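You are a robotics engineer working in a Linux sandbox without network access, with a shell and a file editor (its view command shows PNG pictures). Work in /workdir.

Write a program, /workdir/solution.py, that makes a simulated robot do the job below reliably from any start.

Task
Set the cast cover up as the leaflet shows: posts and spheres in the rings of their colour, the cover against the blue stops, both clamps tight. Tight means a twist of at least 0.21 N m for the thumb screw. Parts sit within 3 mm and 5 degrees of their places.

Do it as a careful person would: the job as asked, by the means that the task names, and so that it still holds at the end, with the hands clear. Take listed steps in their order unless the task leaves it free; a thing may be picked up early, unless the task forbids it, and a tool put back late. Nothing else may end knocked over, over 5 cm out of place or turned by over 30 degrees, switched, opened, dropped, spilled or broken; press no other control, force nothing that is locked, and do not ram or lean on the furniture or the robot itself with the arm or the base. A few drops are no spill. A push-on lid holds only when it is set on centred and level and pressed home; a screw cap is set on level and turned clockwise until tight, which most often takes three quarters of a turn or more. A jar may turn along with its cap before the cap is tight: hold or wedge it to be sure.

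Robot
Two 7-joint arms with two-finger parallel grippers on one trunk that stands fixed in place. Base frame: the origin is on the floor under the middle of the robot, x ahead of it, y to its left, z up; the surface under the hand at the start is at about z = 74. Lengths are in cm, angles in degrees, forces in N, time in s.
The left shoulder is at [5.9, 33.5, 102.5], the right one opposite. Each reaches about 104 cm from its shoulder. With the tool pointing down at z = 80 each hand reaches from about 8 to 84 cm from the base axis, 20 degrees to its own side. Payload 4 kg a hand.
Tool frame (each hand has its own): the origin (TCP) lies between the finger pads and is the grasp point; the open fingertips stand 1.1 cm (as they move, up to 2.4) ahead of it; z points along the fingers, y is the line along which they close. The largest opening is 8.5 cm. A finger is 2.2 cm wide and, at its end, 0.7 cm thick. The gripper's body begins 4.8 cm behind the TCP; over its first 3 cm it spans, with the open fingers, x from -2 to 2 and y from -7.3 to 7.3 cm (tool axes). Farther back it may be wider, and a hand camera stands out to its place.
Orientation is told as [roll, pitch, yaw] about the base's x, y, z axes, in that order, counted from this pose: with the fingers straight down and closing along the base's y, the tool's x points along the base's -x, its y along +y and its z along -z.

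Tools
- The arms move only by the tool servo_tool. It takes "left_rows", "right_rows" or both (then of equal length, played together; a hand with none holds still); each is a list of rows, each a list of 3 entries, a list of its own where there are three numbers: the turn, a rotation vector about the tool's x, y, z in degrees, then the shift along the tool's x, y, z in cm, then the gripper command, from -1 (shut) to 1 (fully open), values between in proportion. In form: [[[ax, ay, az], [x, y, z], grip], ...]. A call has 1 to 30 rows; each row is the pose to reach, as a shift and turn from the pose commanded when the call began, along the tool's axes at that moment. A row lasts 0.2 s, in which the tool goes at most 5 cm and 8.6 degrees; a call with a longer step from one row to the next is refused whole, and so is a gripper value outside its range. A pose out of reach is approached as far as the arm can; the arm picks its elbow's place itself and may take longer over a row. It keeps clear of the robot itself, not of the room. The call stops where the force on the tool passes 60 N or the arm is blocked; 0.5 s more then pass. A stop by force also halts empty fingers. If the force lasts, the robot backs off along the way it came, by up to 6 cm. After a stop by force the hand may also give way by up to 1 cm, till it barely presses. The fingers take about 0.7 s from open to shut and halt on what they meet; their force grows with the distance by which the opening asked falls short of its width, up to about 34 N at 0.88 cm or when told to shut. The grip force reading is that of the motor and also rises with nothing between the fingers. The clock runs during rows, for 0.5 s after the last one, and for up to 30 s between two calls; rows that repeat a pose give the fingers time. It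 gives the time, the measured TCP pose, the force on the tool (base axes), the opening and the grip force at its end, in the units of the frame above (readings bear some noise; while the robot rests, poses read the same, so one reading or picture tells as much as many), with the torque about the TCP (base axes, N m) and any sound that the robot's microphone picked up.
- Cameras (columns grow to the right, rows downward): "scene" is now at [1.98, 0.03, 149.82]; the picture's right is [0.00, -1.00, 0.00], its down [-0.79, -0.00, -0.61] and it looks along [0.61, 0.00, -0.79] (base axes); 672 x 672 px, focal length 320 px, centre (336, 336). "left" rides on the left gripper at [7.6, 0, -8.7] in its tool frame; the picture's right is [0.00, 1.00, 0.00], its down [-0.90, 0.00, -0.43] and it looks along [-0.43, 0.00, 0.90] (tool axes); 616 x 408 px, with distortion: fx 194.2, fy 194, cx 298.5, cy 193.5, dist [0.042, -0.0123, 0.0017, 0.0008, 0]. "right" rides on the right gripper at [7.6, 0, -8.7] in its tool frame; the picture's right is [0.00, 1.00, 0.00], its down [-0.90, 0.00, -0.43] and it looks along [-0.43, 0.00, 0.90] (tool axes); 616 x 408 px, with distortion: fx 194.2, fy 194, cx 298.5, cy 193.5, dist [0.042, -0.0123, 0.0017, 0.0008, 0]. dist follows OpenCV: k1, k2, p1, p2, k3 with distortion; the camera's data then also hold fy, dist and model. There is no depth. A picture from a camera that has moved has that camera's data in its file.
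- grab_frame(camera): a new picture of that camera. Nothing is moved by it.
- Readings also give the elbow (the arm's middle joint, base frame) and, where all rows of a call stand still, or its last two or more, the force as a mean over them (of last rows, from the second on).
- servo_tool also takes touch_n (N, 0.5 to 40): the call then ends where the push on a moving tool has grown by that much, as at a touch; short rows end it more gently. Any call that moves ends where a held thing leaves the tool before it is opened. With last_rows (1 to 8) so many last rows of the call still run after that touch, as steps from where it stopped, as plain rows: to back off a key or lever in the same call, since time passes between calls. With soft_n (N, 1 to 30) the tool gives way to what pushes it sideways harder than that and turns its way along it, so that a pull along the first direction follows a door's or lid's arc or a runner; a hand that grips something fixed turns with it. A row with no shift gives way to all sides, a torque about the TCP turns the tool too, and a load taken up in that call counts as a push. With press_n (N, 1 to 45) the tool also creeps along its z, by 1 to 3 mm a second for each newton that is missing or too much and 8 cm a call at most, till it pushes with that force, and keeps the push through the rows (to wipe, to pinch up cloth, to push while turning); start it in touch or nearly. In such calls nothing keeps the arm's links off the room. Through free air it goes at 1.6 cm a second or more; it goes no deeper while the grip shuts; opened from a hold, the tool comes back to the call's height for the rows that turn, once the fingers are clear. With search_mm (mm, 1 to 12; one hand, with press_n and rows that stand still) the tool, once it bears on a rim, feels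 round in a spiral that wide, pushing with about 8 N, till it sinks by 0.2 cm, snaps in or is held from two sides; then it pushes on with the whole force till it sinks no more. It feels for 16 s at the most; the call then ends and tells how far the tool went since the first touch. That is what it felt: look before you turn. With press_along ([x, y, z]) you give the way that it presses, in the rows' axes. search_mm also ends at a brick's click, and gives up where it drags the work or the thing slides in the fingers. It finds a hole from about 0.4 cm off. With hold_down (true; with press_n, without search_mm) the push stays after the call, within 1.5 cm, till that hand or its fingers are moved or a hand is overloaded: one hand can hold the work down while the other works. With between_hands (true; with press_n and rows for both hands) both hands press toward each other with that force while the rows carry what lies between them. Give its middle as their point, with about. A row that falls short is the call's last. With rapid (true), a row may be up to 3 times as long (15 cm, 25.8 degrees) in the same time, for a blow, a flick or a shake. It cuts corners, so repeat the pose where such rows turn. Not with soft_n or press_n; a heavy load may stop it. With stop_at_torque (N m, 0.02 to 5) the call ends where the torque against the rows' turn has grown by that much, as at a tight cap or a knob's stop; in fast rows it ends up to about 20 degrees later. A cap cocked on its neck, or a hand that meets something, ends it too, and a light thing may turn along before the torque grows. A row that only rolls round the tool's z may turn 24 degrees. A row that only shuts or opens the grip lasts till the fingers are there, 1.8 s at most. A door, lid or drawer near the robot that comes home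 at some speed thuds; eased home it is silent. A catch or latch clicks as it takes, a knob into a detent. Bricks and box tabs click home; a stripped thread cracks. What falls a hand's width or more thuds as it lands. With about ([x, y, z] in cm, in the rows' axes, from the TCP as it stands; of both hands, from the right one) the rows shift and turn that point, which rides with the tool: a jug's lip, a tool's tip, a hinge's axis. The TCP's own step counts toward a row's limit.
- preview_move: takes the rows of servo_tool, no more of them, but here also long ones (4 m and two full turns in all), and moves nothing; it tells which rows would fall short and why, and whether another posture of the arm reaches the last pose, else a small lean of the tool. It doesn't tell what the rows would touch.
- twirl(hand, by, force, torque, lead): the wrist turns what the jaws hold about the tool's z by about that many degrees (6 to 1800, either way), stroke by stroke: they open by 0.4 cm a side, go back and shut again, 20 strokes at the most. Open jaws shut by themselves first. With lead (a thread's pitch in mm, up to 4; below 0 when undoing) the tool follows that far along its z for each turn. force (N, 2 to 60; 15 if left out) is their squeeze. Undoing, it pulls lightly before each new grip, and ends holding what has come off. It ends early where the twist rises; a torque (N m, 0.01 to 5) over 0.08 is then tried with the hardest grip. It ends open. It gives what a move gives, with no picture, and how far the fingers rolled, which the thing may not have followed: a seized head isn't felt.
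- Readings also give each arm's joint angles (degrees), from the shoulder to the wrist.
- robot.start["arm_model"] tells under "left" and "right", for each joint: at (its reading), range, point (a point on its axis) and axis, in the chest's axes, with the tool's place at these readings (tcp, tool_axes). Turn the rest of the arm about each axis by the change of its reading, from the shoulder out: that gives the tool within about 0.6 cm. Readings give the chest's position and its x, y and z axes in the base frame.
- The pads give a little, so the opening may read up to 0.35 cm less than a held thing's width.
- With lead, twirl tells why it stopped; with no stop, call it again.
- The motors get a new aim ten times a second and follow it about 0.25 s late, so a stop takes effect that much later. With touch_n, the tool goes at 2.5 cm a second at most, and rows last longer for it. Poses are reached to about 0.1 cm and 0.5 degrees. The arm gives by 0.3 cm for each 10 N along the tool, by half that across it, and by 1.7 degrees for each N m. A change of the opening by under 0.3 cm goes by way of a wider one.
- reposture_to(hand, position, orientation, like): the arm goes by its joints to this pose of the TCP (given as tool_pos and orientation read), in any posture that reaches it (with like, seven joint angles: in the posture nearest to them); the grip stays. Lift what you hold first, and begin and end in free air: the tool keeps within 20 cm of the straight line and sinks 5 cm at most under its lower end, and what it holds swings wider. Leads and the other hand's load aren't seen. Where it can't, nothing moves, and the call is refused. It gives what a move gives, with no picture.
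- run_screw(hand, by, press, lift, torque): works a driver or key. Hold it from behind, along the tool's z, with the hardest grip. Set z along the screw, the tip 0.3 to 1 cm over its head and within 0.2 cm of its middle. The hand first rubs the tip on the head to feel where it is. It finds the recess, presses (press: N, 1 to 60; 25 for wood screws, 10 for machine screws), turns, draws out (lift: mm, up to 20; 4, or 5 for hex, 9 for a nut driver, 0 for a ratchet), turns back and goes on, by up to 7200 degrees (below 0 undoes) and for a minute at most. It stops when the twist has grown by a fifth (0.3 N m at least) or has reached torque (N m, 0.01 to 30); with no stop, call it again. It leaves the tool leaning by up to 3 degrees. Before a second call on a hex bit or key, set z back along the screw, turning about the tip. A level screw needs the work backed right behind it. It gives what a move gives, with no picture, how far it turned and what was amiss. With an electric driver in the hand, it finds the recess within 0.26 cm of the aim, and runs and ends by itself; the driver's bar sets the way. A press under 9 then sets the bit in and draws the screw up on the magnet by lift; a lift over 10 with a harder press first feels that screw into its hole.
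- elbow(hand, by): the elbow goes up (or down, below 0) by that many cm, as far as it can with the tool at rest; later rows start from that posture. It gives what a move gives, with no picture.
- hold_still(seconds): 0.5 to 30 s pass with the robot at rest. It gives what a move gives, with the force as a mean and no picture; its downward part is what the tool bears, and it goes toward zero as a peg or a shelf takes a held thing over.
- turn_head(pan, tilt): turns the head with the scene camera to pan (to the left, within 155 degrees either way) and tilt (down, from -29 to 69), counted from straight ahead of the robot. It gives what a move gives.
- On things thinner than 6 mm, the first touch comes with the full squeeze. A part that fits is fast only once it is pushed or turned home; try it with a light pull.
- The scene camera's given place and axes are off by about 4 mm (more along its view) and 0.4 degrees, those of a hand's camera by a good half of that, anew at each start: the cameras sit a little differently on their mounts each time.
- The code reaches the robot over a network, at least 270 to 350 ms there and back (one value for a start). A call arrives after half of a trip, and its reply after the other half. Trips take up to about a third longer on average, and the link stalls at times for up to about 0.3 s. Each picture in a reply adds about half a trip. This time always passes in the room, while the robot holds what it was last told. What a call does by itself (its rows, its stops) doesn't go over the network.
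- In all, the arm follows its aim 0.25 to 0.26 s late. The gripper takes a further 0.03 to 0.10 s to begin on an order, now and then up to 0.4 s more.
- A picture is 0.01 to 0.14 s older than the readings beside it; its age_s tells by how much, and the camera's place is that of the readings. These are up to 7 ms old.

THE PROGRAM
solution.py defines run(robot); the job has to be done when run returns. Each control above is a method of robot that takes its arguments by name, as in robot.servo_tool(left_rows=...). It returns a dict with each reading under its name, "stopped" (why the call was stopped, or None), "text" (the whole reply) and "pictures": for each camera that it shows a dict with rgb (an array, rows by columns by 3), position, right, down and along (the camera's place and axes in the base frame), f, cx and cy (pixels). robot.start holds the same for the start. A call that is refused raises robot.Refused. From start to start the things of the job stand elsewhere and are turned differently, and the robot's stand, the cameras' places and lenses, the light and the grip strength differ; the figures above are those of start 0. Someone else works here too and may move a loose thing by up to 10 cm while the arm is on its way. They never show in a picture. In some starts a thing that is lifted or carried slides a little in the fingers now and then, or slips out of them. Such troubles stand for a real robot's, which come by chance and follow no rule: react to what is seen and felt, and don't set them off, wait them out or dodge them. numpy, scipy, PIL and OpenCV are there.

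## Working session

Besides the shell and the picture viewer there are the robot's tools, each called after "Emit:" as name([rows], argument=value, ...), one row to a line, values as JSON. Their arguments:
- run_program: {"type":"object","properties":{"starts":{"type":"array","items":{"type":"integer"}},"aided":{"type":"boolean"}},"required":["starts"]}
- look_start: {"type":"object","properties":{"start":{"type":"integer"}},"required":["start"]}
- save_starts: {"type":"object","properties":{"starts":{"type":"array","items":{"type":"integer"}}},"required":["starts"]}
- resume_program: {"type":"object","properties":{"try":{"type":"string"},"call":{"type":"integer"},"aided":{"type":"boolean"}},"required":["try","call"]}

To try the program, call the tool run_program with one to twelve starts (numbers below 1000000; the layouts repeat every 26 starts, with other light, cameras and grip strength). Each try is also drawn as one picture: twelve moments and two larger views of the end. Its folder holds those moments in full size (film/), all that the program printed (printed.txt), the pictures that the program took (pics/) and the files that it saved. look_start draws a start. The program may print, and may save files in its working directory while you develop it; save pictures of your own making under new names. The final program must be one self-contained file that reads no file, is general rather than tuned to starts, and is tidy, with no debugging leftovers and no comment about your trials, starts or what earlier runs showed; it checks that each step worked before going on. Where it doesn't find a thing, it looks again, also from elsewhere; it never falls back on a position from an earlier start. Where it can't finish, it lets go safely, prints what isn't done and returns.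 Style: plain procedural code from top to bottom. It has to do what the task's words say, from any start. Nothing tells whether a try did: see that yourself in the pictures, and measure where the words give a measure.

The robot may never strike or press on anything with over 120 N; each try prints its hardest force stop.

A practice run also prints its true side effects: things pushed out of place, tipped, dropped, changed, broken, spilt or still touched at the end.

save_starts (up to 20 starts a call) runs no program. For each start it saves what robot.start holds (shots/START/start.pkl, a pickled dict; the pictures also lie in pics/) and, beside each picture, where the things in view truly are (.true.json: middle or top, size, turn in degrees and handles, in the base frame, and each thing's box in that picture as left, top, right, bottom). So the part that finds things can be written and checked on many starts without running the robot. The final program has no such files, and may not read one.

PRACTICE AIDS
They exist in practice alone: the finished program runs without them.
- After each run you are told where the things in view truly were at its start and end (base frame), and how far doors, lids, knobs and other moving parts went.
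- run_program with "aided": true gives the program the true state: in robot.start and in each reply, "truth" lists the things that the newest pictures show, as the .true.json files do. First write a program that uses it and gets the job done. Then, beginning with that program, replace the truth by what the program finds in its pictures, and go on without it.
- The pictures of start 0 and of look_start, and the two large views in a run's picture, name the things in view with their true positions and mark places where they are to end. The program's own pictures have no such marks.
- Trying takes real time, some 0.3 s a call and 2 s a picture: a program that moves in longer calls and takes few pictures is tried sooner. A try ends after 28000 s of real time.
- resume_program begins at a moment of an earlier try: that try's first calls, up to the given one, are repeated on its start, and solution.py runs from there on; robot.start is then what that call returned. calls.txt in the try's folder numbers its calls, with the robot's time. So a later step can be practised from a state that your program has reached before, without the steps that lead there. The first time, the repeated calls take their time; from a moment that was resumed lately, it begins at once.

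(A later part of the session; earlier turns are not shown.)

```bash
cd /workdir; cat src/b_models.py src/c1_views.py
```

```text
# ---------------------------------------------------------------- the things, as convex pieces

# Log brightness against the table, red against blue, green against both: their means and spreads.
COLOURS = {
    'table': ((-0.03, 0.149, -0.011), (0.16, 0.012, 0.005)),
    'plate': ((-0.82, -0.042, 0.022), (0.2, 0.018, 0.008)),
    'white': ((0.24, 0.008, 0.003), (0.14, 0.014, 0.005)),
    'cast': ((-0.1, -0.02, 0.011), (0.16, 0.014, 0.006)),
    'steel': ((-0.05, -0.008, 0.012), (0.28, 0.025, 0.008)),
    'black': ((-1.2, -0.015, 0.015), (0.38, 0.03, 0.01)),
    'gold': ((-0.45, 0.56, -0.095), (0.3, 0.1, 0.025)),
    'blue': ((-0.62, -0.42, 0.095), (0.25, 0.09, 0.022)),
    'red': ((-0.7, 0.51, 0.32), (0.32, 0.08, 0.055)),
    'hole': ((-0.9, 0.02, 0.003), (0.45, 0.035, 0.01)),
    'void': ((-1.5, 0.3, 0.1), (0.45, 0.25, 0.15)),
    'shade': ((-0.45, 0.062, 0.0), (0.33, 0.03, 0.006)),
    'mirror': ((-0.5, 0.02, 0.006), (0.35, 0.035, 0.009)),
    'mirrored table': ((-0.37, 0.108, -0.005), (0.18, 0.018, 0.006)),
    'print': ((-0.3, 0.0, 0.01), (0.6, 0.1, 0.04)),
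    'room': ((-0.3, 0.0, 0.01), (0.6, 0.1, 0.04)),
    'robot': ((0, 0, 0), (1, 1, 1)),
}
MATERIAL = {name: i for i, name in enumerate(COLOURS)}
COLOUR_MEANS, COLOUR_SPREADS = np.array(list(COLOURS.values()), np.float32).transpose(1, 0, 2)
COLOUR_PEAKS = -np.log(COLOUR_SPREADS).sum(1)
SHINY = MATERIAL['steel'], MATERIAL['mirror']
TABLE_TINT = np.float32([1.12, 1.0, 0.82])


def piece(points, material):
    points = np.array(points, float)
    planes = np.unique(ConvexHull(points).equations.round(5), axis=0)
    return {'points': points, 'planes': planes, 'material': MATERIAL[material]}


def box(xs, ys, zs, material):
    return piece([(x, y, z) for x in xs for y in ys for z in zs], material)


def rod(radius, zs, material, x=0, y=0, chamfer=0.0):
    profile = [(radius, zs[0]), (radius, zs[1] - chamfer)] + [(radius - chamfer, zs[1])] * (chamfer > 0)
    return piece([(x + r * np.cos(a), y + r * np.sin(a), z) for a in np.radians(np.arange(0, 360, 18)) for r, z in profile], material)


def directions(count):
    """Unit vectors spread evenly over all directions."""
    z, angles = np.linspace(-1, 1, count), 2.39996 * np.arange(count)
    return np.c_[np.sqrt(1 - z * z) * np.cos(angles), np.sqrt(1 - z * z) * np.sin(angles), z]


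def block(xs, ys, height):
    return [box(xs, ys, (0, height - 0.05), 'shade'), box(xs, ys, (height - 0.05, height), 'white')]


def rack(half_depth, height, holes):
    return [*block((-half_depth, half_depth), (-7.8, 7.8), height),
            *[rod(0.55, (z - 0.1, z + 0.01), 'hole', x, y) for x, y, z in holes]]


HOLES = {
    'plate': [(i * PITCH, j * PITCH, 0) for i in range(-2, 3) for j in range(-3, 4)],
    'post rack': [(x, y, 2.0) for x in (-5.2, 0, 5.2) for y in (-5.2, 0, 5.2)],
    'sphere rack': [(x, y, 2.0) for x in (-2.6, 2.6) for y in (-5.2, 0, 5.2)],
    'strap rest': [(x, -6.0, 3.4) for x in (-2.8, 2.8)],
}
SCREW_REACH = 4.0  # from a strap's heel hole to its screw hole
SCREW_LENGTH = 6.55

# A round part has its axis along z and its origin at the shoulder on which it sits.
MODELS = {
    'standoff': [rod(1.0, (0, 2.5), 'gold', chamfer=0.1), rod(0.5, (-1.3, 0), 'gold'), rod(0.33, (2.4, 2.51), 'void')],
    'button': [rod(0.8, (0, 0.95), 'mirror'), rod(0.8, (0.95, 1.25), 'steel', chamfer=0.25), rod(0.3, (-0.85, 0), 'mirror')],
    'post': [rod(1.0, (0, 4.95), 'blue', chamfer=0.25), rod(0.5, (-1.3, 0), 'blue')],
    'pillar': [rod(1.0, (0, 4.4), 'red'), rod(0.5, (-1.3, 0), 'red'), rod(0.3, (4.4, 5.2), 'red')],
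    'sphere': [piece(1.265 * directions(70) + 4.05 * Z, 'white'), rod(0.8, (0, 1.1), 'mirror', chamfer=0.15),
               rod(0.35, (1.1, 2.9), 'mirror'), rod(0.5, (-1.3, 0), 'mirror')],
    'screw': [rod(1.5, (0.75, 2.15), 'black'), rod(0.75, (0, 0.75), 'black'), rod(0.39, (-4.75, 0), 'mirror'),
              rod(0.3, (-SCREW_LENGTH, -4.75), 'mirror')],
    'strap': [box((-1, 7.1), (-1, 1), (0, 1.2), 'red'), box((7.1, 8.4), (-1, 1), (0, 1.2), 'black'),
              *[rod(radius, zs, 'void', x) for radius, x in ((0.36, 0), (0.48, SCREW_REACH)) for zs in ((-0.01, 0.05), (1.15, 1.21))]],
    'cover': [box((-6.2, 6.2), (-6.8, 6.8), (0, 0.55), 'cast'), rod(2.0, (0.55, 3.5), 'cast', -0.8, -0.2),
              rod(1.15, (0.55, 1.7), 'cast', 4.1, -2.45), rod(1.2, (3.4, 3.51), 'hole', -0.8, -0.2),
              *[rod(0.33, (0.45, 0.56), 'hole', x, y) for x in (-5, 5) for y in (-5.6, 5.6)],
              *[piece([(x, y + d, z) for x, y, z in ((-0.8, -0.2, 0.55), (-0.8, -0.2, 2.4), (*end, 0.55)) for d in (-0.15, 0.15)], 'cast')
                for end in ((5, 1.8), (-5.4, 1.5), (-5, -3.1))]],
    'post rack': rack(7.8, 2.0, HOLES['post rack']),
    'sphere rack': rack(5.5, 2.0, HOLES['sphere rack']),
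    'strap rest': [*rack(5.5, 0.7, HOLES['strap rest']), *block((-5.5, 5.5), (-7.8, -4.2), 3.4),
                   *block((-5, 5), (-1.6, -0.6), 1.6), *block((-5, 5), (5.55, 6.55), 1.6)],
    'leaflet': [piece([(x + d, y, z) for x, z in ((0, 0), (11.2, 28)) for d in (0, 0.3) for y in (-21, 21)], 'white'),
                piece([(x + d, y, z) for x, z in ((0.1, 0.4), (11, 27.5)) for d in (-0.1, 0) for y in (-20.5, 20.5)], 'room'),
                piece([(x, y, z) for x, z in ((0.5, 0), (11.5, 27.5), (16, 0)) for y in (-21, 21)], 'room')],
    'plate': [box((-10.4, 10.4), (-14.4, 14.4), (-PLATE_THICKNESS, 0), 'plate'),
              *[box((-1.1, 1.1), (s * 14.4, s * 16.6), (-1.6, -1.2), 'plate') for s in (-1, 1)],
              *[rod(0.5, (-1.2, -0.9), 'steel', 0, s * 15.5) for s in (-1, 1)],
              *[rod(1.4, (-0.1, 0.01), 'print', i * PITCH, j * PITCH) for holes in RINGS.values() for i, j in holes],
              *[rod(0.9, (-0.1, 0.01), 'print', 0, s * 2 * PITCH) for s in (-1, 1)],
              box((-10.1, -9), (-13, 13), (-0.1, 0.01), 'print'), box((-9, 9), (13.2, 14.1), (-0.1, 0.01), 'print')],
}
LYING_TILT = {'sphere': 83.5, 'screw': 81.5}  # the other round parts lie level
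COUNTS = {'standoff': 3, 'button': 3, 'post': 3, 'cover': 1, 'pillar': 2, 'strap': 2, 'screw': 2, 'sphere': 4}
ROUND = ('standoff', 'button', 'post', 'pillar', 'screw', 'sphere')
FIXTURES = ('leaflet', 'post rack', 'sphere rack', 'strap rest')


def in_rings(colour, height=0.0):
    return [shift(i * PITCH, j * PITCH, height) for i, j in RINGS[colour]]


# The leaflet's steps in their order, with the places of the parts in the plate's frame.
PLACES = {
    'standoff': in_rings('gold'),
    'button': in_rings('gold', 2.5),
    'post': in_rings('blue'),
    'cover': [shift(0.8, 0.2, 3.75)],
    'pillar': in_rings('red'),
    'strap': [place @ turn(Z * yaw) for place, yaw in zip(in_rings('red', 4.4), (-90, 90))],
    'screw': [shift(0, side * 2 * PITCH, 5.6) for side in (1, -1)],
    'sphere': in_rings('white'),
}


def fingertip(opening):
    """How far the fingertips stand ahead of the TCP."""
    return np.sqrt(5.7 ** 2 - (opening / 2 - 0.55) ** 2) - 3.3


def hand_pieces(opening):
    """The gripper and wrist in the tool frame: first the four pieces of the pads, then the rest."""
    w, t = opening / 2, fingertip(opening)
    links = [piece([(x, s * y, z) for x in (-1.95, 1.95)
                    for y, z in ((w + 0.3, t - 5), (w + 3.3, t - 5), (6.4 + w / 4, -6.5), (6.4 + w / 4, -9.5), (0, -9.5))], 'robot')
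             for s in (-1, 1)]
    return [*[box((-1.1, 1.1), (s * w, s * (w + 0.75)), (t - 3.8, t), 'robot') for s in (-1, 1)],
            *[box((-1.1, 1.1), (s * w, s * (w + 1.35)), (t - 3.8, t - 0.75), 'robot') for s in (-1, 1)],
            *[box((-1.4, 1.4), (s * w, s * (w + 3.3)), (t - 5.3, t - 3.8), 'robot') for s in (-1, 1)], *links,
            box((-2.2, 2.2), (-3.8, 3.8), (-10, -4.8), 'robot'), rod(3.9, (-14, -8.5), 'robot'), rod(4.7, (-36, -14), 'robot'),
            box((-5.5, 0), (-1.5, 1.5), (-11.8, -8.1), 'robot'), box((0, 8.3), (-4.5, 4.5), (-17, -14), 'robot'),
            box((3, 10), (-1.4, 1.4), (-11.3, -8.2), 'robot')]


def solids(kind):
    return [part for part in MODELS[kind] if part['material'] not in (MATERIAL['void'], MATERIAL['hole'])]


def corners(thing):
    return apply(thing['pose'], np.vstack([p['points'] for p in MODELS[thing['kind']]]))


def centre(thing):
    return corners(thing).mean(0)


def cast(part, pose, origin, rays, shine=False):
    """How far along each ray from the origin the convex piece is entered; infinite where it is missed.

    With shine, also tells which rays the piece mirrors upward.
    """
    normals = part['planes'][:, :3] @ pose[:3, :3].T
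    room = normals @ (pose[:3, 3] - origin) - part['planes'][:, 3] + 1e-9
    nearness = normals / room[:, None] @ rays.reshape(-1, 3).T
    enter, leave = nearness[room < 0].min(0, initial=1), nearness[room >= 0].max(0, initial=0)
    distance = np.where(enter > leave, 1 / np.maximum(enter, 1e-12), np.inf).reshape(rays.shape[:-1])
    if not shine:
        return distance
    faces = normals[np.where(room[:, None] < 0, nearness, np.inf).argmin(0)].reshape(rays.shape)
    return distance, rays[..., 2] > 2 * (rays * faces).sum(-1) * faces[..., 2] - 0.1


# ---------------------------------------------------------------- pictures and calibration

def make_view(name, picture):
    """An undistorted picture with its camera, and the places of both hands at that moment."""
    lens = np.array([[picture['f'], 0, picture['cx']], [0, picture.get('fy', picture['f']), picture['cy']], [0, 0, 1.0]])
    rgb = np.asarray(picture['rgb'], np.float32)
    maps = cv2.initUndistortRectifyMap(lens, np.array(picture.get('dist', [0] * 5), float), None, lens, rgb.shape[1::-1], cv2.CV_32F)
    given = pose_from(picture['position'], [picture['right'], picture['down'], picture['along']])
    rgb = cv2.remap(rgb, *maps, cv2.INTER_CUBIC, borderMode=cv2.BORDER_REPLICATE).clip(0, 255)
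    return {'name': name, 'lens': lens, 'given': given, 'pose': given @ S['mounts'][name], 'rgb': rgb,
            'blind': cv2.remap(np.zeros(rgb.shape[:2], np.uint8), *maps, cv2.INTER_NEAREST, borderValue=1) > 0,
            'hands': [(tool(hand), S['now'][hand + '_width']) for hand in HANDS]}


def project(view, points):
    local = (points - view['pose'][:3, 3]) @ view['pose'][:3, :3]
    return local[..., :2] / np.maximum(local[..., 2:], 0.5) * np.diag(view['lens'])[:2] + view['lens'][:2, 2]


def sample(image, pixels, outside=0.0):
    """The image's values at these pixels, given as rows by columns by 2."""
    return cv2.remap(image, pixels.astype(np.float32), None, cv2.INTER_LINEAR, borderValue=(outside,) * 4)


def level_grid(xs, ys, z):
    return np.stack(np.meshgrid(xs, ys, [z], indexing='ij'), -1)[:, :, 0]


def ring_contrasts(image):
    red, green, blue = image.transpose(2, 0, 1)
    return {'white': image.min(2), 'blue': blue - red, 'gold': green - blue, 'red': red - green}


def ring_template(half, cell, width):
    return np.exp(-((np.hypot(*np.mgrid[-half:half + 1, -half:half + 1]) * cell - 1.18) / width) ** 2).astype(np.float32)


def find_plate(views):
    """The plate's rough x, y, z and yaw, from the pattern of its coloured rings, or None."""
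    cell, kernel = 0.3, np.ones((5, 5))
    grid = level_grid(np.arange(20, 90, cell), np.arange(-50, 50, cell), 75.6)
    template = ring_template(7, cell, 0.25)
    response = dict.fromkeys(RINGS, 0)
    for view in views:
        image = sample(view['rgb'], project(view, grid), 120)
        dark = np.clip((115 - cv2.morphologyEx(image.mean(2), cv2.MORPH_OPEN, kernel)) / 25, 0, 1)
        for colour, contrast in ring_contrasts(image).items():
            lines = np.clip(cv2.morphologyEx(contrast, cv2.MORPH_TOPHAT, kernel) / 50, 0, 1) * dark
            response[colour] += cv2.filter2D(lines, -1, template / template.sum())
    best, place = 3, None
    for yaw in range(-45, 46):
        total = 0
        for colour, holes in RINGS.items():
            for i, j in holes:
                dx, dy, _ = apply(turn(Z * yaw), [i, j, 0]) * PITCH / cell
                total += cv2.warpAffine(response[colour], np.float32([[1, 0, -dy], [0, 1, -dx]]), grid.shape[1::-1])
        if total.max() > best:
            best, place = total.max(), np.r_[grid[np.unravel_index(total.argmax(), total.shape)], yaw]
    return place


def measure_rings(view, plate):
    """The rings that the view shows clearly: their places on the plate and in the picture."""
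    cell, found = 0.05, []
    template = ring_template(32, cell, 0.2)
    patch = level_grid(np.arange(-45, 46) * cell, np.arange(-45, 46) * cell, 0)
    for colour, holes in RINGS.items():
        for i, j in holes:
            centre = apply(plate, [i * PITCH, j * PITCH, 0])
            pixels = project(view, centre + patch)
            if unit(view['pose'][:3, 3] - centre)[2] < 0.5 or pixels.min() < 0 or (pixels >= view['rgb'].shape[1::-1]).any():
                continue
            match = cv2.matchTemplate(ring_contrasts(sample(view['rgb'], pixels))[colour], template, cv2.TM_CCOEFF_NORMED)
            a, b = np.unravel_index(match.argmax(), match.shape)
            if match[a, b] > 0.85 and min(a, b) > 0 and max(a, b) < len(match) - 1:
                offset = np.array([a + peak(*match[a - 1:a + 2, b]), b + peak(*match[a, b - 1:b + 2])]) - 13
                found.append([i * PITCH, j * PITCH, 0, *project(view, centre + np.r_[offset * cell, 0])])
    return np.array(found).reshape(-1, 5)


def peak(before, top, after):
    return 0.5 * (before - after) / np.minimum(before - 2 * top + after, -1e-9)


def calibrate(views, place):
    """Finds the plate and how the hand cameras sit on their mounts; returns the plate's pose, or None."""
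    def set_poses(x):
        for hand, error in zip(HANDS, x[4:].reshape(2, 6)):
            S['mounts'][hand] = shift(error[:3]) @ turn(error[3:])
        for view in views:
            view['pose'] = view['given'] @ S['mounts'][view['name']]
        return shift(x[:3]) @ turn(Z * x[3])

    def residuals(x):
        plate = set_poses(x)
        errors = [(project(view, apply(plate, found[:, :3])) - found[:, 3:]).ravel() for view, found in zip(views, rings)]
        return np.r_[np.concatenate(errors) / 0.25, x[4:] / 0.3]

    x = np.r_[place, np.zeros(12)]
    for _ in range(3):
        plate = set_poses(x)
        rings = [measure_rings(view, plate) for view in views]
        x = least_squares(residuals, x, loss='soft_l1').x
    counts = [sum(len(found) for view, found in zip(views, rings) if view['name'] == hand) for hand in HANDS]
    return set_poses(x) if min(counts) >= 12 else None
```

```bash
cd /workdir; cat src/c2_render.py
```

```text
# ---------------------------------------------------------------- comparing things with pictures

def rays_through(view, pixels):
    flat = (pixels - view['lens'][:2, 2]) / np.diag(view['lens'])[:2]
    return np.concatenate([flat, np.ones_like(flat[..., :1])], -1) @ view['pose'][:3, :3].T


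def window_rays(view, window):
    right, down, ahead = (view['pose'][:3, :3] @ inv(view['lens'])).T
    return np.arange(window[0].start, window[0].stop)[:, None, None] * down + (np.arange(window[1].start, window[1].stop)[:, None] * right + ahead)


def draw(view, pieces, pose):
    """For each piece in view: its window in the picture, its depth there and its material."""
    layers = []
    for part in pieces:
        points = apply(pose, part['points'])
        if ((points - view['pose'][:3, 3]) @ view['pose'][:3, 2]).max() < 3:
            continue
        pixels = project(view, points)
        low = np.maximum(np.floor(pixels.min(0)), 0).astype(int)
        high = np.minimum(np.ceil(pixels.max(0)) + 1, view['rgb'].shape[1::-1]).astype(int)
        if (low < high).all():
            window = np.s_[low[1]:high[1], low[0]:high[0]]
            if part['material'] in SHINY:
                distance, upward = cast(part, pose, view['pose'][:3, 3], window_rays(view, window), shine=True)
                layers.append((window, distance, np.where(upward, *SHINY)))
            else:
                distance = cast(part, pose, view['pose'][:3, 3], window_rays(view, window))
                layers.append((window, distance, np.broadcast_to(part['material'], distance.shape)))
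    return layers


def paint(depth, materials, layers):
    for window, distance, material in layers:
        nearer = distance < depth[window]
        depth[window][nearer] = distance[nearer]
        materials[window][nearer] = material[nearer]


def prepare(view):
    """Adds the bare table and the hands as the view must show them, and its colours relative to the table's."""
    rays = window_rays(view, tuple(slice(0, n) for n in view['rgb'].shape[:2]))
    depth = ((S['table'] - view['pose'][2, 3]) / np.minimum(rays[..., 2], -1e-3)).astype(np.float32)
    ground = apply(inv(S['plate']), view['pose'][:3, 3] + rays * depth[..., None])[..., :2]
    on_table = ((ground > S['edges'][0]) & (ground < S['edges'][1])).all(-1)
    materials = np.where(on_table, MATERIAL['table'], MATERIAL['room']).astype(np.uint8)
    for hand, (pose, opening) in zip(HANDS, view['hands']):
        paint(depth, materials, draw(view, hand_pieces(opening)[:-3 if hand == view['name'] else None], pose))
    depth[view['blind']], materials[view['blind']] = 0, MATERIAL['robot']
    hands = cv2.dilate((materials == MATERIAL['robot']).astype(np.uint8), np.ones((5, 5))) > 0
    depth[hands] = cv2.erode(depth, np.ones((5, 5)))[hands]
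    materials[hands] = MATERIAL['robot']
    red, green, blue = view['rgb'].transpose(2, 0, 1)
    tan = (materials == MATERIAL['table']) & (green > 80) & (red > 1.17 * blue) & (red < 2.2 * blue)
    if tan.sum() > 2000:
        S['tan'][view['name']] = np.median(view['rgb'][tan], axis=0)
    view['light'] = view['rgb'] / S['tan'][view['name']] * TABLE_TINT
    red, green, blue = cv2.GaussianBlur(view['light'], None, 0.6).transpose(2, 0, 1) + np.float32(0.05)
    view['colour'] = np.dstack([np.log((red + green + blue) / 3.09), (red - blue) / (red + blue),
                                (red + blue - 2 * green) / (red + blue + 2 * green)])
    view['other'] = np.max([likelihood(view['colour'], MATERIAL[name]) - 5 for name in ('print', 'gold', 'red')], axis=0)
    view['bare'], view['layers'], view['slope'] = (depth, materials), {}, np.float32(rays[..., 2])
    return view


def likelihood(colours, material):
    """The log likelihood of the colours under the material; the table may lie in shadow."""
    light, warmth, tint = ((colours[..., i] - COLOUR_MEANS[:, i][material]) / COLOUR_SPREADS[:, i][material] for i in range(3))
    light = np.where((material == MATERIAL['table']) & (light < 0), 0.35 * light, light)
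    return COLOUR_PEAKS[material] - 4 * np.log1p((light * light + warmth * warmth + tint * tint) / 5)


def likeness(colours, material):
    """As likelihood, but steel that mirrors the ground may look like the table or the plate."""
    plain, mirror = likelihood(colours, material), material == MATERIAL['mirror']
    if not np.any(mirror):
        return plain
    mirrored = np.maximum(likelihood(colours, MATERIAL['mirrored table']), likelihood(colours, MATERIAL['black']) - 1)
    return np.where(mirror, np.maximum(plain, mirrored), plain)


def backdrop(view, things):
    """What the view should show with these things in it: depth, materials, and where materials meet."""
    depth, materials = (image.copy() for image in view['bare'])
    for thing in things:
        key = thing['kind'], thing['pose'].tobytes()
        if key not in view['layers']:
            view['layers'][key] = draw(view, MODELS[thing['kind']], thing['pose'])
        paint(depth, materials, view['layers'][key])
    kernel = np.ones((3, 3))
    return {'view': view, 'depth': depth, 'materials': materials,
            'range': (cv2.erode(materials, kernel), cv2.dilate(materials, kernel))}


def evidence(back, where, material):
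    """From -1 to 1: how much better the material explains these pixels than the backdrop does."""
    colours = back['view']['colour'][where]
    low, high = back['range'][0][where], back['range'][1][where]
    rival = np.maximum(likelihood(colours, low), likelihood(colours, high))
    odds = likeness(colours, material) - np.maximum(rival, back['view']['other'][where])
    odds = np.where(low == high, odds, np.minimum(odds, np.maximum(odds - 4, 0)))
    odds = np.where(high == MATERIAL['room'], np.minimum(odds, 0.3), odds)
    return np.where(high == MATERIAL['robot'], 0, np.tanh(odds / 3))


def score(thing, backs):
    """The evidence for the thing summed over its silhouettes, and their area, both in square cm."""
    total = area = 0
    for back in backs:
        view = back['view']
        layers = draw(view, MODELS[thing['kind']], thing['pose'])
        for window, distance, material in layers:
            shown = (distance < back['depth'][window]) & (back['materials'][window] != MATERIAL['robot'])
            rows, columns = np.nonzero(shown)
            where, distance = (rows + window[0].start, columns + window[1].start), distance[shown]
            size = np.square(distance / view['lens'][0, 0]) * np.minimum(1, 30 / distance) ** 2
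            for (down, across), other, _ in layers:
                inside = (where[0] >= down.start) & (where[0] < down.stop) & (where[1] >= across.start) & (where[1] < across.stop)
                size[inside] *= other[where[0][inside] - down.start, where[1][inside] - across.start] >= distance[inside]
            total += evidence(back, where, material[shown]) @ size
            area += size @ (material[shown] != back['materials'][where])
    return total, area


def outline(thing, back):
    """Points on the thing's visible outline: in space, in the picture, their outward normals and materials."""
    view, pose, pieces = back['view'], thing['pose'], MODELS[thing['kind']]
    found = []
    for i, part in enumerate(pieces):
        points = apply(pose, part['points'])
        hull = cv2.convexHull(project(view, points).astype(np.float32), returnPoints=False)[:, 0]
        loop = points[np.r_[hull, hull[0]]]
        sides = np.diff(project(view, loop), axis=0)
        lengths = np.r_[0, np.cumsum(norm(sides, axis=1) + 1e-6)]
        places = np.interp(np.arange(1, lengths[-1], max(2, lengths[-1] / 150)), lengths, np.arange(len(loop)))
        side = places.astype(int)
        spots = loop[side] + (loop[side + 1] - loop[side]) * (places - side)[:, None]
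        if part['material'] not in (MATERIAL['print'], MATERIAL['room']):
            found.append(np.c_[spots, unit(sides[side])[:, ::-1] * (1, -1), np.full((len(side), 2), (part['material'], i))])
    found = np.vstack(found)
    pixels, depth = project(view, found[:, :3]), (found[:, :3] - view['pose'][:3, 3]) @ view['pose'][:3, 2]
    keep = (depth > 4) & ((pixels > 3) & (pixels < np.array(view['rgb'].shape[1::-1]) - 4)).all(1)
    found, pixels, depth = found[keep], pixels[keep], depth[keep]
    where = tuple(pixels.round().astype(int).T[::-1])
    keep = (back['depth'][where] > depth - 0.35) & (back['materials'][where] != MATERIAL['robot'])
    rays = rays_through(view, pixels + 1.2 * found[:, 3:5])
    under = np.full(len(rays), -1)
    for i, part in enumerate(pieces):
        distance = np.where(found[:, 6] == i, np.inf, cast(part, pose, view['pose'][:3, 3], rays))
        keep &= (distance > depth - 0.35) & (np.isinf(distance) | (found[:, 5] != part['material']))
        under[np.isfinite(distance)] = part['material']
    return found[keep, :3], pixels[keep], found[keep, 3:5], found[keep, 5].astype(int), under[keep]


def find_edges(back, pixels, normals, materials, under, span):
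    """Along each normal: how many pixels off the real edge lies, and how clear it is, from 0 to 1."""
    view = back['view']
    steps = np.arange(-span - 3, span + 4)
    lines = (pixels[:, None] + normals[:, None] * steps[:, None]).clip(0, np.array(view['rgb'].shape[1::-1]) - 1)
    light, colours = np.sqrt(sample(view['light'], lines)), sample(view['colour'], lines)
    behind = back['materials'][tuple(np.moveaxis(lines.round().astype(int), -1, 0)[::-1])]
    clear = (behind != MATERIAL['robot'])[:, 3:-3]
    behind = np.where(under[:, None] < 0, behind, under[:, None])
    rival = np.maximum(likelihood(colours, behind), likelihood(colours, MATERIAL['print']) - 1)
    own = likeness(colours, materials[:, None])
    own = np.where(materials[:, None] == MATERIAL['mirror'], np.maximum(own, likelihood(colours, MATERIAL['steel'])), own)
    own = 0.5 + 0.5 * np.tanh((own - rival) / 3)
    change = light[:, 3:-1] - light[:, 1:-3]
    slope = np.sqrt(np.square(change.mean(-1)) + 8 * change.var(-1))
    top = (slope[:, 1:-1] >= slope[:, :-2]) & (slope[:, 1:-1] >= slope[:, 2:])
    inner, outer = np.maximum(own[:, 1:-5], own[:, 2:-4]), np.minimum(own[:, 5:-1], own[:, 6:])
    sides = np.where(behind[:, 3:-3] == materials[:, None], 1.6 * inner, inner * (1 - 0.85 * outer))
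    clarity = np.tanh(slope[:, 1:-1] / 0.08) * sides * top * clear
    rows, best = np.arange(len(lines)), (clarity / (1 + np.square(steps[3:-3] / span))).argmax(1)
    fine = peak(slope[rows, best], slope[rows, best + 1], slope[rows, best + 2]).clip(-0.5, 0.5)
    return steps[3:-3][best] + fine, clarity[rows, best]


def fit(thing, backs, spans=(6, 4, 3, 2, 2)):
    """Moves the thing until its outline lies on the pictures' edges.

    Each row of its freedom is a shift and a turn about its centre, of the size that may be expected.
    Returns the moved thing, with the share of its outline that the pictures bear out.
    """
    thing, freedom = dict(thing), thing['freedom']
    total = np.zeros(len(freedom))
    for span in spans:
        middle = centre(thing)
        normal_matrix, gradient, support, count = np.eye(len(freedom)), -total, 0, 0
        for back in backs:
            points, pixels, normals, materials, under = outline(thing, back)
            if len(points) < 4:
                continue
            offsets, clarity = find_edges(back, pixels, normals, materials, under, span)
            motion = freedom[:, None, :3] + np.cross(np.radians(freedom[:, None, 3:]), points - middle)
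            slopes = ((project(back['view'], points + 1e-3 * motion) - pixels) * normals).sum(-1) * 1e3
            weights = clarity / (1 + np.square(offsets / (0.4 * span)))
            normal_matrix = normal_matrix + slopes * weights @ slopes.T
            gradient = gradient + slopes @ (weights * offsets)
            support, count = support + weights.sum(), count + len(points)
        step = np.linalg.solve(normal_matrix, gradient)
        total += step
        change = step @ freedom
        thing['pose'] = shift(middle + change[:3]) @ turn(change[3:]) @ shift(-middle) @ thing['pose']
        thing['support'], thing['outline'] = support / (count + 10), count
    return thing


FREE = np.diag([1, 1, 1, 20, 20, 20.0])
FLAT = FREE[[0, 1, 5]]
```

```bash
cd /workdir; cat src/c3_find.py
```

```text
# ---------------------------------------------------------------- finding things

AT_REST = 1.2  # how much a pose in which a thing can rest is preferred to one that fits as well


def find_table_edges(views):
    """The table's corners in the plate's frame, from where the pictures show its colour."""
    grid = level_grid(np.arange(-40, 70, 0.5), np.arange(-90, 90, 0.5), -PLATE_THICKNESS)
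    tan = 0
    for view in views:
        colours = sample(view['colour'], project(view, apply(S['plate'], grid)), 9)
        tan = tan + (likelihood(colours, MATERIAL['table']) > likelihood(colours, MATERIAL['print']) + 2)
    _, regions, sizes, _ = cv2.connectedComponentsWithStats(cv2.morphologyEx(np.uint8(tan > 0), cv2.MORPH_OPEN, np.ones((5, 5))))
    top = regions == 1 + sizes[1:, cv2.CC_STAT_AREA].argmax()
    xs, ys = grid[top.sum(1) > 30, 0, 0], grid[0, top.sum(0) > 30, 1]
    return np.array([[xs[0], ys[0]], [xs[-1], ys[-1]]])


def votes(backs, material, grid):
    """The mean evidence for the material at the grid's points, over the views that see them."""
    total, seen = np.zeros((2, grid.shape[2], *grid.shape[:2]), np.float32)
    for back in backs:
        view = back['view']
        if 'height' not in back:
            back['height'] = np.float32(view['pose'][2, 3] + back['depth'] * view['slope'] + 99 * (back['materials'] == MATERIAL['robot']))
        weight = np.minimum(1, 35 / np.maximum(back['depth'], 1)) ** 2
        image = cv2.merge([evidence(back, np.s_[:, :], material) * weight, weight, back['height'] - 200])
        for k, start in enumerate(grid[0, 0]):
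            steps = np.c_[grid[0, 1, k] - start, grid[1, 0, k] - start, start - view['pose'][:3, 3]]
            steps = view['lens'] @ view['pose'][:3, :3].T @ steps
            layer = cv2.warpPerspective(image, steps, grid.shape[1::-1], flags=cv2.WARP_INVERSE_MAP | cv2.INTER_NEAREST)
            ahead = steps[2, 0] * np.arange(grid.shape[1]) + (steps[2, 1] * np.arange(len(grid)) + steps[2, 2])[:, None]
            visible = (layer[..., 2] + 200 < start[2] + 0.3) & (ahead > 3)
            total[k] += layer[..., 0] * visible
            seen[k] += layer[..., 1] * visible
    return np.moveaxis(total / (seen + 0.5), 0, -1)


def table_grid(cell, heights):
    low, high = S['edges']
    axes = np.arange(low[0] - 2, min(high[0], 50), cell), np.arange(low[1], high[1], cell), heights - PLATE_THICKNESS
    return apply(S['plate'], np.stack(np.meshgrid(*axes, indexing='ij'), -1))


def judged(thing, backs):
    thing['score'], area = score(thing, backs)
    thing['match'] = thing['score'] / (area + 1)
    thing['sunk'] = thing['kind'] in COUNTS and sunk(thing)
    return thing


def find_flat(kind, backs):
    """Guesses at a thing that lies flat on the table, from the shape of its footprint."""
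    height, material, xs, ys = {'leaflet': (0.5, 'white', (0, 1.5), (-21, 21)), 'cover': (0.6, 'cast', (-6.2, 6.2), (-6.8, 6.8)),
                                'post rack': (2, 'white', (-7.8, 7.8), (-7.8, 7.8)),
                                'sphere rack': (2, 'white', (-5.5, 5.5), (-7.8, 7.8)),
                                'strap rest': (1.2, 'white', (-5.5, 5.5), (-7.8, 7.8))}[kind]
    cell = 0.5
    grid = table_grid(cell, np.array([height]))
    image, grid = votes(backs, MATERIAL[material], grid)[..., 0], grid[:, :, 0]
    patch = level_grid(*[np.arange(-48, 49) * cell] * 2, 0)
    yaws, responses = np.arange(-90, 90, 4), []
    for yaw in yaws:
        x, y, _ = np.moveaxis(apply(turn(-Z * yaw), patch), -1, 0)
        outside = np.max([xs[0] - x, x - xs[1] - 6 * (kind == 'leaflet'), ys[0] - y, y - ys[1]], axis=0)
        template = 1.0 * ((outside < 0) & (x < xs[1])) - ((outside > 0) & (outside < 2) & (x < xs[1] + 2))
        responses.append(cv2.filter2D(image, -1, template, borderType=cv2.BORDER_CONSTANT))
    responses, guesses = np.array(responses), []
    for _ in range(3):
        k, i, j = np.unravel_index(responses.argmax(), responses.shape)
        pose = shift(*grid[i, j, :2], S['table']) @ turn(Z * yaws[k] + turn_of(S['plate']))
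        for yaw in {'cover': (0, 90, 180, 270), 'strap rest': (0, 180)}.get(kind, (0,)):
            guesses.append(judged(fit({'kind': kind, 'pose': pose @ turn(Z * yaw), 'freedom': FLAT}, backs, (9, 6, 4, 2, 2)), backs))
        responses[:, norm(grid - grid[i, j], axis=-1) < 7] = -np.inf
    return guesses


@cache
def spine(kind):
    """Points along a part's length, with their materials and weights; also the direction of that length."""
    axis = 0 if kind == 'strap' else 2
    points, materials, weights = [], [], []
    for part in solids(kind):
        low, high = part['points'].min(0), part['points'].max(0)
        count = int(np.ceil((high - low)[axis] / 0.7))
        for s in (np.arange(count) + 0.5) / count:
            points.append(np.where(np.arange(3) == axis, low + s * (high - low), (low + high) / 2))
            materials.append(MATERIAL['steel'] if part['material'] in SHINY else part['material'])
            weights.append((high - low)[1] * (high - low)[axis] / count)
    return np.array(points), materials, np.array(weights), np.eye(3)[axis]


def guess_part(kind, material, seed, grid, volumes, backs):
    """The best fit of the part among poses that put a piece of that material at the seed."""
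    points, materials, weights, axis = spine(kind)
    headings = np.vstack([Z, -Z, [apply(turn(Z * a), X) for a in range(0, 360, 15)], directions(90)])
    anchors = points[np.array(materials) == material]
    lifts = np.array([-0.8, 0, 0.8])[:, None, None, None, None] * Z
    spots = seed + lifts + ((points - anchors[:, None]) @ axis)[:, None, :, None] * headings[:, None]
    steps = np.array([grid[1, 0, 0], grid[0, 1, 0], grid[0, 0, 1]]) - grid[0, 0, 0]
    cells = np.round((spots - grid[0, 0, 0]) @ inv(steps)).astype(int).clip(0, np.array(grid.shape[:3]) - 1)
    merit = sum(w * volumes[m][tuple(np.moveaxis(cells[..., k, :], -1, 0))] for k, (m, w) in enumerate(zip(materials, weights)))
    merit -= (spots[..., 2] < S['table'] + 0.1) @ weights
    merit[..., :26] += 0.6
    guesses = []
    for _ in range(14):
        lift, anchor, k = np.unravel_index(merit.argmax(), merit.shape)
        merit[:, :, headings @ headings[k] > 0.93] = -np.inf
        attitudes = [turn(swing(Z, headings[k]))]
        if kind == 'strap':
            level = turn(Z * np.degrees(np.arctan2(headings[k][1], headings[k][0])))
            attitudes = [level @ turn(-Y * np.degrees(np.arcsin(headings[k][2]))) @ turn(X * roll) for roll in (0, 90)]
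        for attitude in attitudes:
            guess = {'kind': kind, 'pose': shift(seed + lifts[lift].ravel()) @ attitude @ shift(-anchors[anchor]), 'freedom': FREE}
            guesses.append(max((judged(other, backs) for other in [guess, *resting(guess, backs)]), key=merit_of))
    best = max((judged(fit(guess, backs), backs) for guess in sorted(guesses, key=merit_of)[-5:]), key=merit_of)
    return max(best, refit(best, backs), key=merit_of)


def sunk(thing):
    """Whether the part's middle line runs inside the table or a fixture, other than in a hole."""
    line = apply(thing['pose'], spine(thing['kind'])[0])
    inside = line[line[:, 2] < surface(line) + 0.05]
    return len(inside) > 0 and cKDTree(np.array(seats(thing['kind']))[:, :2]).query(inside[:, :2])[0].max() > 0.5


def merit_of(thing):
    return thing['score'] * (0.1 + thing.get('support', 0)) * thing.get('credit', 1) / (1 + thing['sunk'])


def surface(points):
    """The height of the table or of the fixture under each point."""
    eye = S['plate'][:3, 3] + 1e6 * Z
    rays = (points - eye) / 1e6
    tops = [eye[2] + cast(part, thing['pose'], eye, rays) * rays[..., 2]
            for thing in S['things'] if thing['kind'] in HOLES for part in solids(thing['kind']) if part['material'] != MATERIAL['print']]
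    return np.maximum(np.max(tops, axis=0), S['table'])


def places(kind):
    return [S['plate'] @ place for place in PLACES[kind]]


def seats(kind):
    """The points at which a round part may sit in a hole."""
    holes = {**HOLES, 'standoff': [(0, 0, 2.5)] * (kind == 'button')}
    points = [apply(thing['pose'], hole) for thing in S['things'] for hole in holes.get(thing['kind'], [])]
    return [np.r_[point[:2], S['table'] + 7.35] for point in points] if kind == 'screw' else points


def seated(kind, place):
    """A part at rest in its place or in a hole, with the freedom that is left to it there."""
    thing = {'kind': kind, 'pose': place, 'credit': AT_REST}
    about_heel = np.r_[np.cross(np.radians(10) * Z, centre(thing) - place[:3, 3]), 10 * Z][None]
    thing['freedom'] = {'cover': FLAT, 'strap': about_heel, 'screw': np.diag([0.1, 0.1, 1, 2, 2, 0])}.get(kind, 0.02 * FLAT)
    return thing


def resting(thing, backs):
    """The thing in each nearby pose in which it could be at rest."""
    kind, pose, middle = thing['kind'], thing['pose'], centre(thing)
    sight = backs[0]['view']['pose'][:3, 3] - middle
    up, tilt = pose[2, :3], np.radians(LYING_TILT.get(kind, 90))
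    ups = {'cover': [Z], 'strap': [Z, -Z, Y, -Y]}.get(kind, [Z, -Z, unit(np.r_[up[:2] + 1e-6, 0]) * np.sin(tilt) + Z * np.cos(tilt)])
    found = []
    for side in (side for side in ups if side @ up > 0.5):
        level = shift(middle) @ turn(swing(pose[:3, :3] @ side, Z)) @ shift(-middle) @ pose
        lowest = corners({'kind': kind, 'pose': level})[:, 2].min()
        found.append({'kind': kind, 'pose': shift(sight / sight[2] * (surface(middle) - lowest)) @ level, 'freedom': FLAT, 'credit': AT_REST})
    if kind not in ROUND:
        found += [seated(kind, place) for place in places(kind) if norm(centre({'kind': kind, 'pose': place}) - middle) < 1.5]
    elif up[2] > 0.7:
        found += [seated(kind, shift(seat)) for seat in seats(kind) if norm(seat - pose[:3, 3]) < 1.5]
    return found


def refit(thing, backs):
    """The thing fitted anew to these views, either way round; a pose at rest gets the benefit of the doubt."""
    kind = thing['kind']
    middle = MODELS[kind][0]['points'].mean(0)
    poses = [thing['pose'] @ shift(middle) @ turn(Y * angle) @ shift(-middle) for angle in (0, 180)]
    loose = [fit({'kind': kind, 'pose': pose, 'freedom': FREE}, backs) for pose in poses]
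    guesses = [guess for other in loose for guess in resting(other, backs)]
    if kind == 'button':
        head = shift(apply(loose[0]['pose'], middle))
        attitudes = [np.eye(4), turn(Y * 180), *[turn(Z * yaw) @ turn(Y * 90) for yaw in range(0, 360, 45)]]
        guesses += [guess for attitude in attitudes for guess in resting({'kind': kind, 'pose': head @ attitude @ shift(-middle)}, backs)]
    guesses = [fit(guess, backs, (4, 3, 2, 2)) for guess in guesses]
    return max((judged(guess, backs) for guess in loose + guesses), key=merit_of)


def nearest_views(backs, point, count=7):
    """The backdrops of the views that see the point from nearest."""
    seeing = []
    for back in backs:
        view = back['view']
        column, row = project(view, point).round().astype(int)
        height, width = back['depth'].shape
        if 0 <= column < width and 0 <= row < height and back['materials'][row, column] != MATERIAL['robot']:
            seeing.append(back)
    return sorted(seeing, key=lambda back: norm(back['view']['pose'][:3, 3] - point))[:count]


def missing(kind):
    return COUNTS.get(kind, 1) - sum(thing['kind'] == kind for thing in S['things'])


def convincing(thing):
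    body = apply(thing['pose'], MODELS[thing['kind']][0]['points'].mean(0))
    match = 0.05 if thing.get('credit', 1) > 1 else 0.2
    support = 0.12 if thing['match'] > 0.55 else 0.22
    return thing['match'] > match and thing['support'] > support and thing['outline'] > 20 and body[2] > surface(body) + 0.1


def find_parts(material, kinds, views):
    """Adds the missing parts of these kinds that the views show, starting from patches of the material."""
    material = MATERIAL[material]
    backs = [backdrop(view, S['things']) for view in views]
    grid = table_grid(0.5, np.arange(0.4, 11, 0.6))
    volumes = {m: votes(backs, m, grid) for m in {m for kind in kinds for m in spine(kind)[1]}}
    strength = gaussian_filter(volumes[material], 0.8, mode='nearest')
    guesses = []
    for _ in range(2 * sum(map(missing, kinds)) + 3):
        cell = np.unravel_index(strength.argmax(), strength.shape)
        if strength[cell] < 0.15:
            break
        seed, near = grid[cell], nearest_views(backs, grid[cell])
        strength[norm((grid - seed) * (1, 1, 0.5), axis=-1) < 1.6] = 0
        if not near:
            continue
        found = [guess_part(kind, material, seed, grid, volumes, near) for kind in kinds]
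        guesses += found
        best = max(found, key=merit_of)
        if convincing(best):
            for spot in apply(best['pose'], spine(best['kind'])[0]):
                strength[norm(grid - spot, axis=-1) < 1.5] = 0
    while guesses:
        best = max(guesses, key=merit_of)
        guesses = [guess for guess in guesses if guess is not best]
        if convincing(best) and missing(best['kind']):
            S['things'].append(best)
            backs = [backdrop(view, S['things']) for view in views]
            guesses = [judged(guess, nearest_views(backs, centre(guess))) for guess in guesses if gap(guess, best) > -0.3]


def find_seated(kind, views):
    """Tries every hole for a missing part that hardly stands out from the fixture."""
    for _ in range(missing(kind)):
        backs = [backdrop(view, S['things']) for view in views]
        guesses = [judged({'kind': kind, 'pose': shift(seat)}, nearest_views(backs, seat)) for seat in seats(kind)]
        guesses = [guess for guess in sorted(guesses, key=lambda guess: guess['match'])[-4:] if guess['score']]
        guesses = [refit(guess, nearest_views(backs, guess['pose'][:3, 3])) for guess in guesses]
        guesses = [guess for guess in guesses if convincing(guess) and guess.get('credit', 1) > 1]
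        if not guesses:
            break
        S['things'].append(max(guesses, key=merit_of))


def gap(part, thing):
    """How far the middle line of the part keeps from the thing's surface; negative inside it."""
    points = apply(inv(thing['pose']) @ part['pose'], spine(part['kind'])[0])
    return min((points @ p['planes'][:, :3].T + p['planes'][:, 3]).max(1).min() for p in MODELS[thing['kind']])


def find_missing(views):
    """Searches the views for every thing that is not known yet."""
    for kind in (*FIXTURES, 'cover'):
        if missing(kind):
            guesses = [guess for guess in find_flat(kind, [backdrop(view, S['things']) for view in views]) if convincing(guess)]
            S['things'] += sorted(guesses, key=merit_of)[-1:]
    for material, kinds in (('red', ('pillar', 'strap')), ('blue', ('post',)), ('gold', ('standoff',)), ('white', ('sphere',)),
                            ('black', ('screw',)), ('steel', ('sphere', 'screw', 'button'))):
        for _ in range(2):
            wanted = [kind for kind in kinds if missing(kind)]
            if wanted:
                find_parts(material, wanted, views)
        if len(kinds) == 1 or material == 'steel':
            find_seated(kinds[-1], views)
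```

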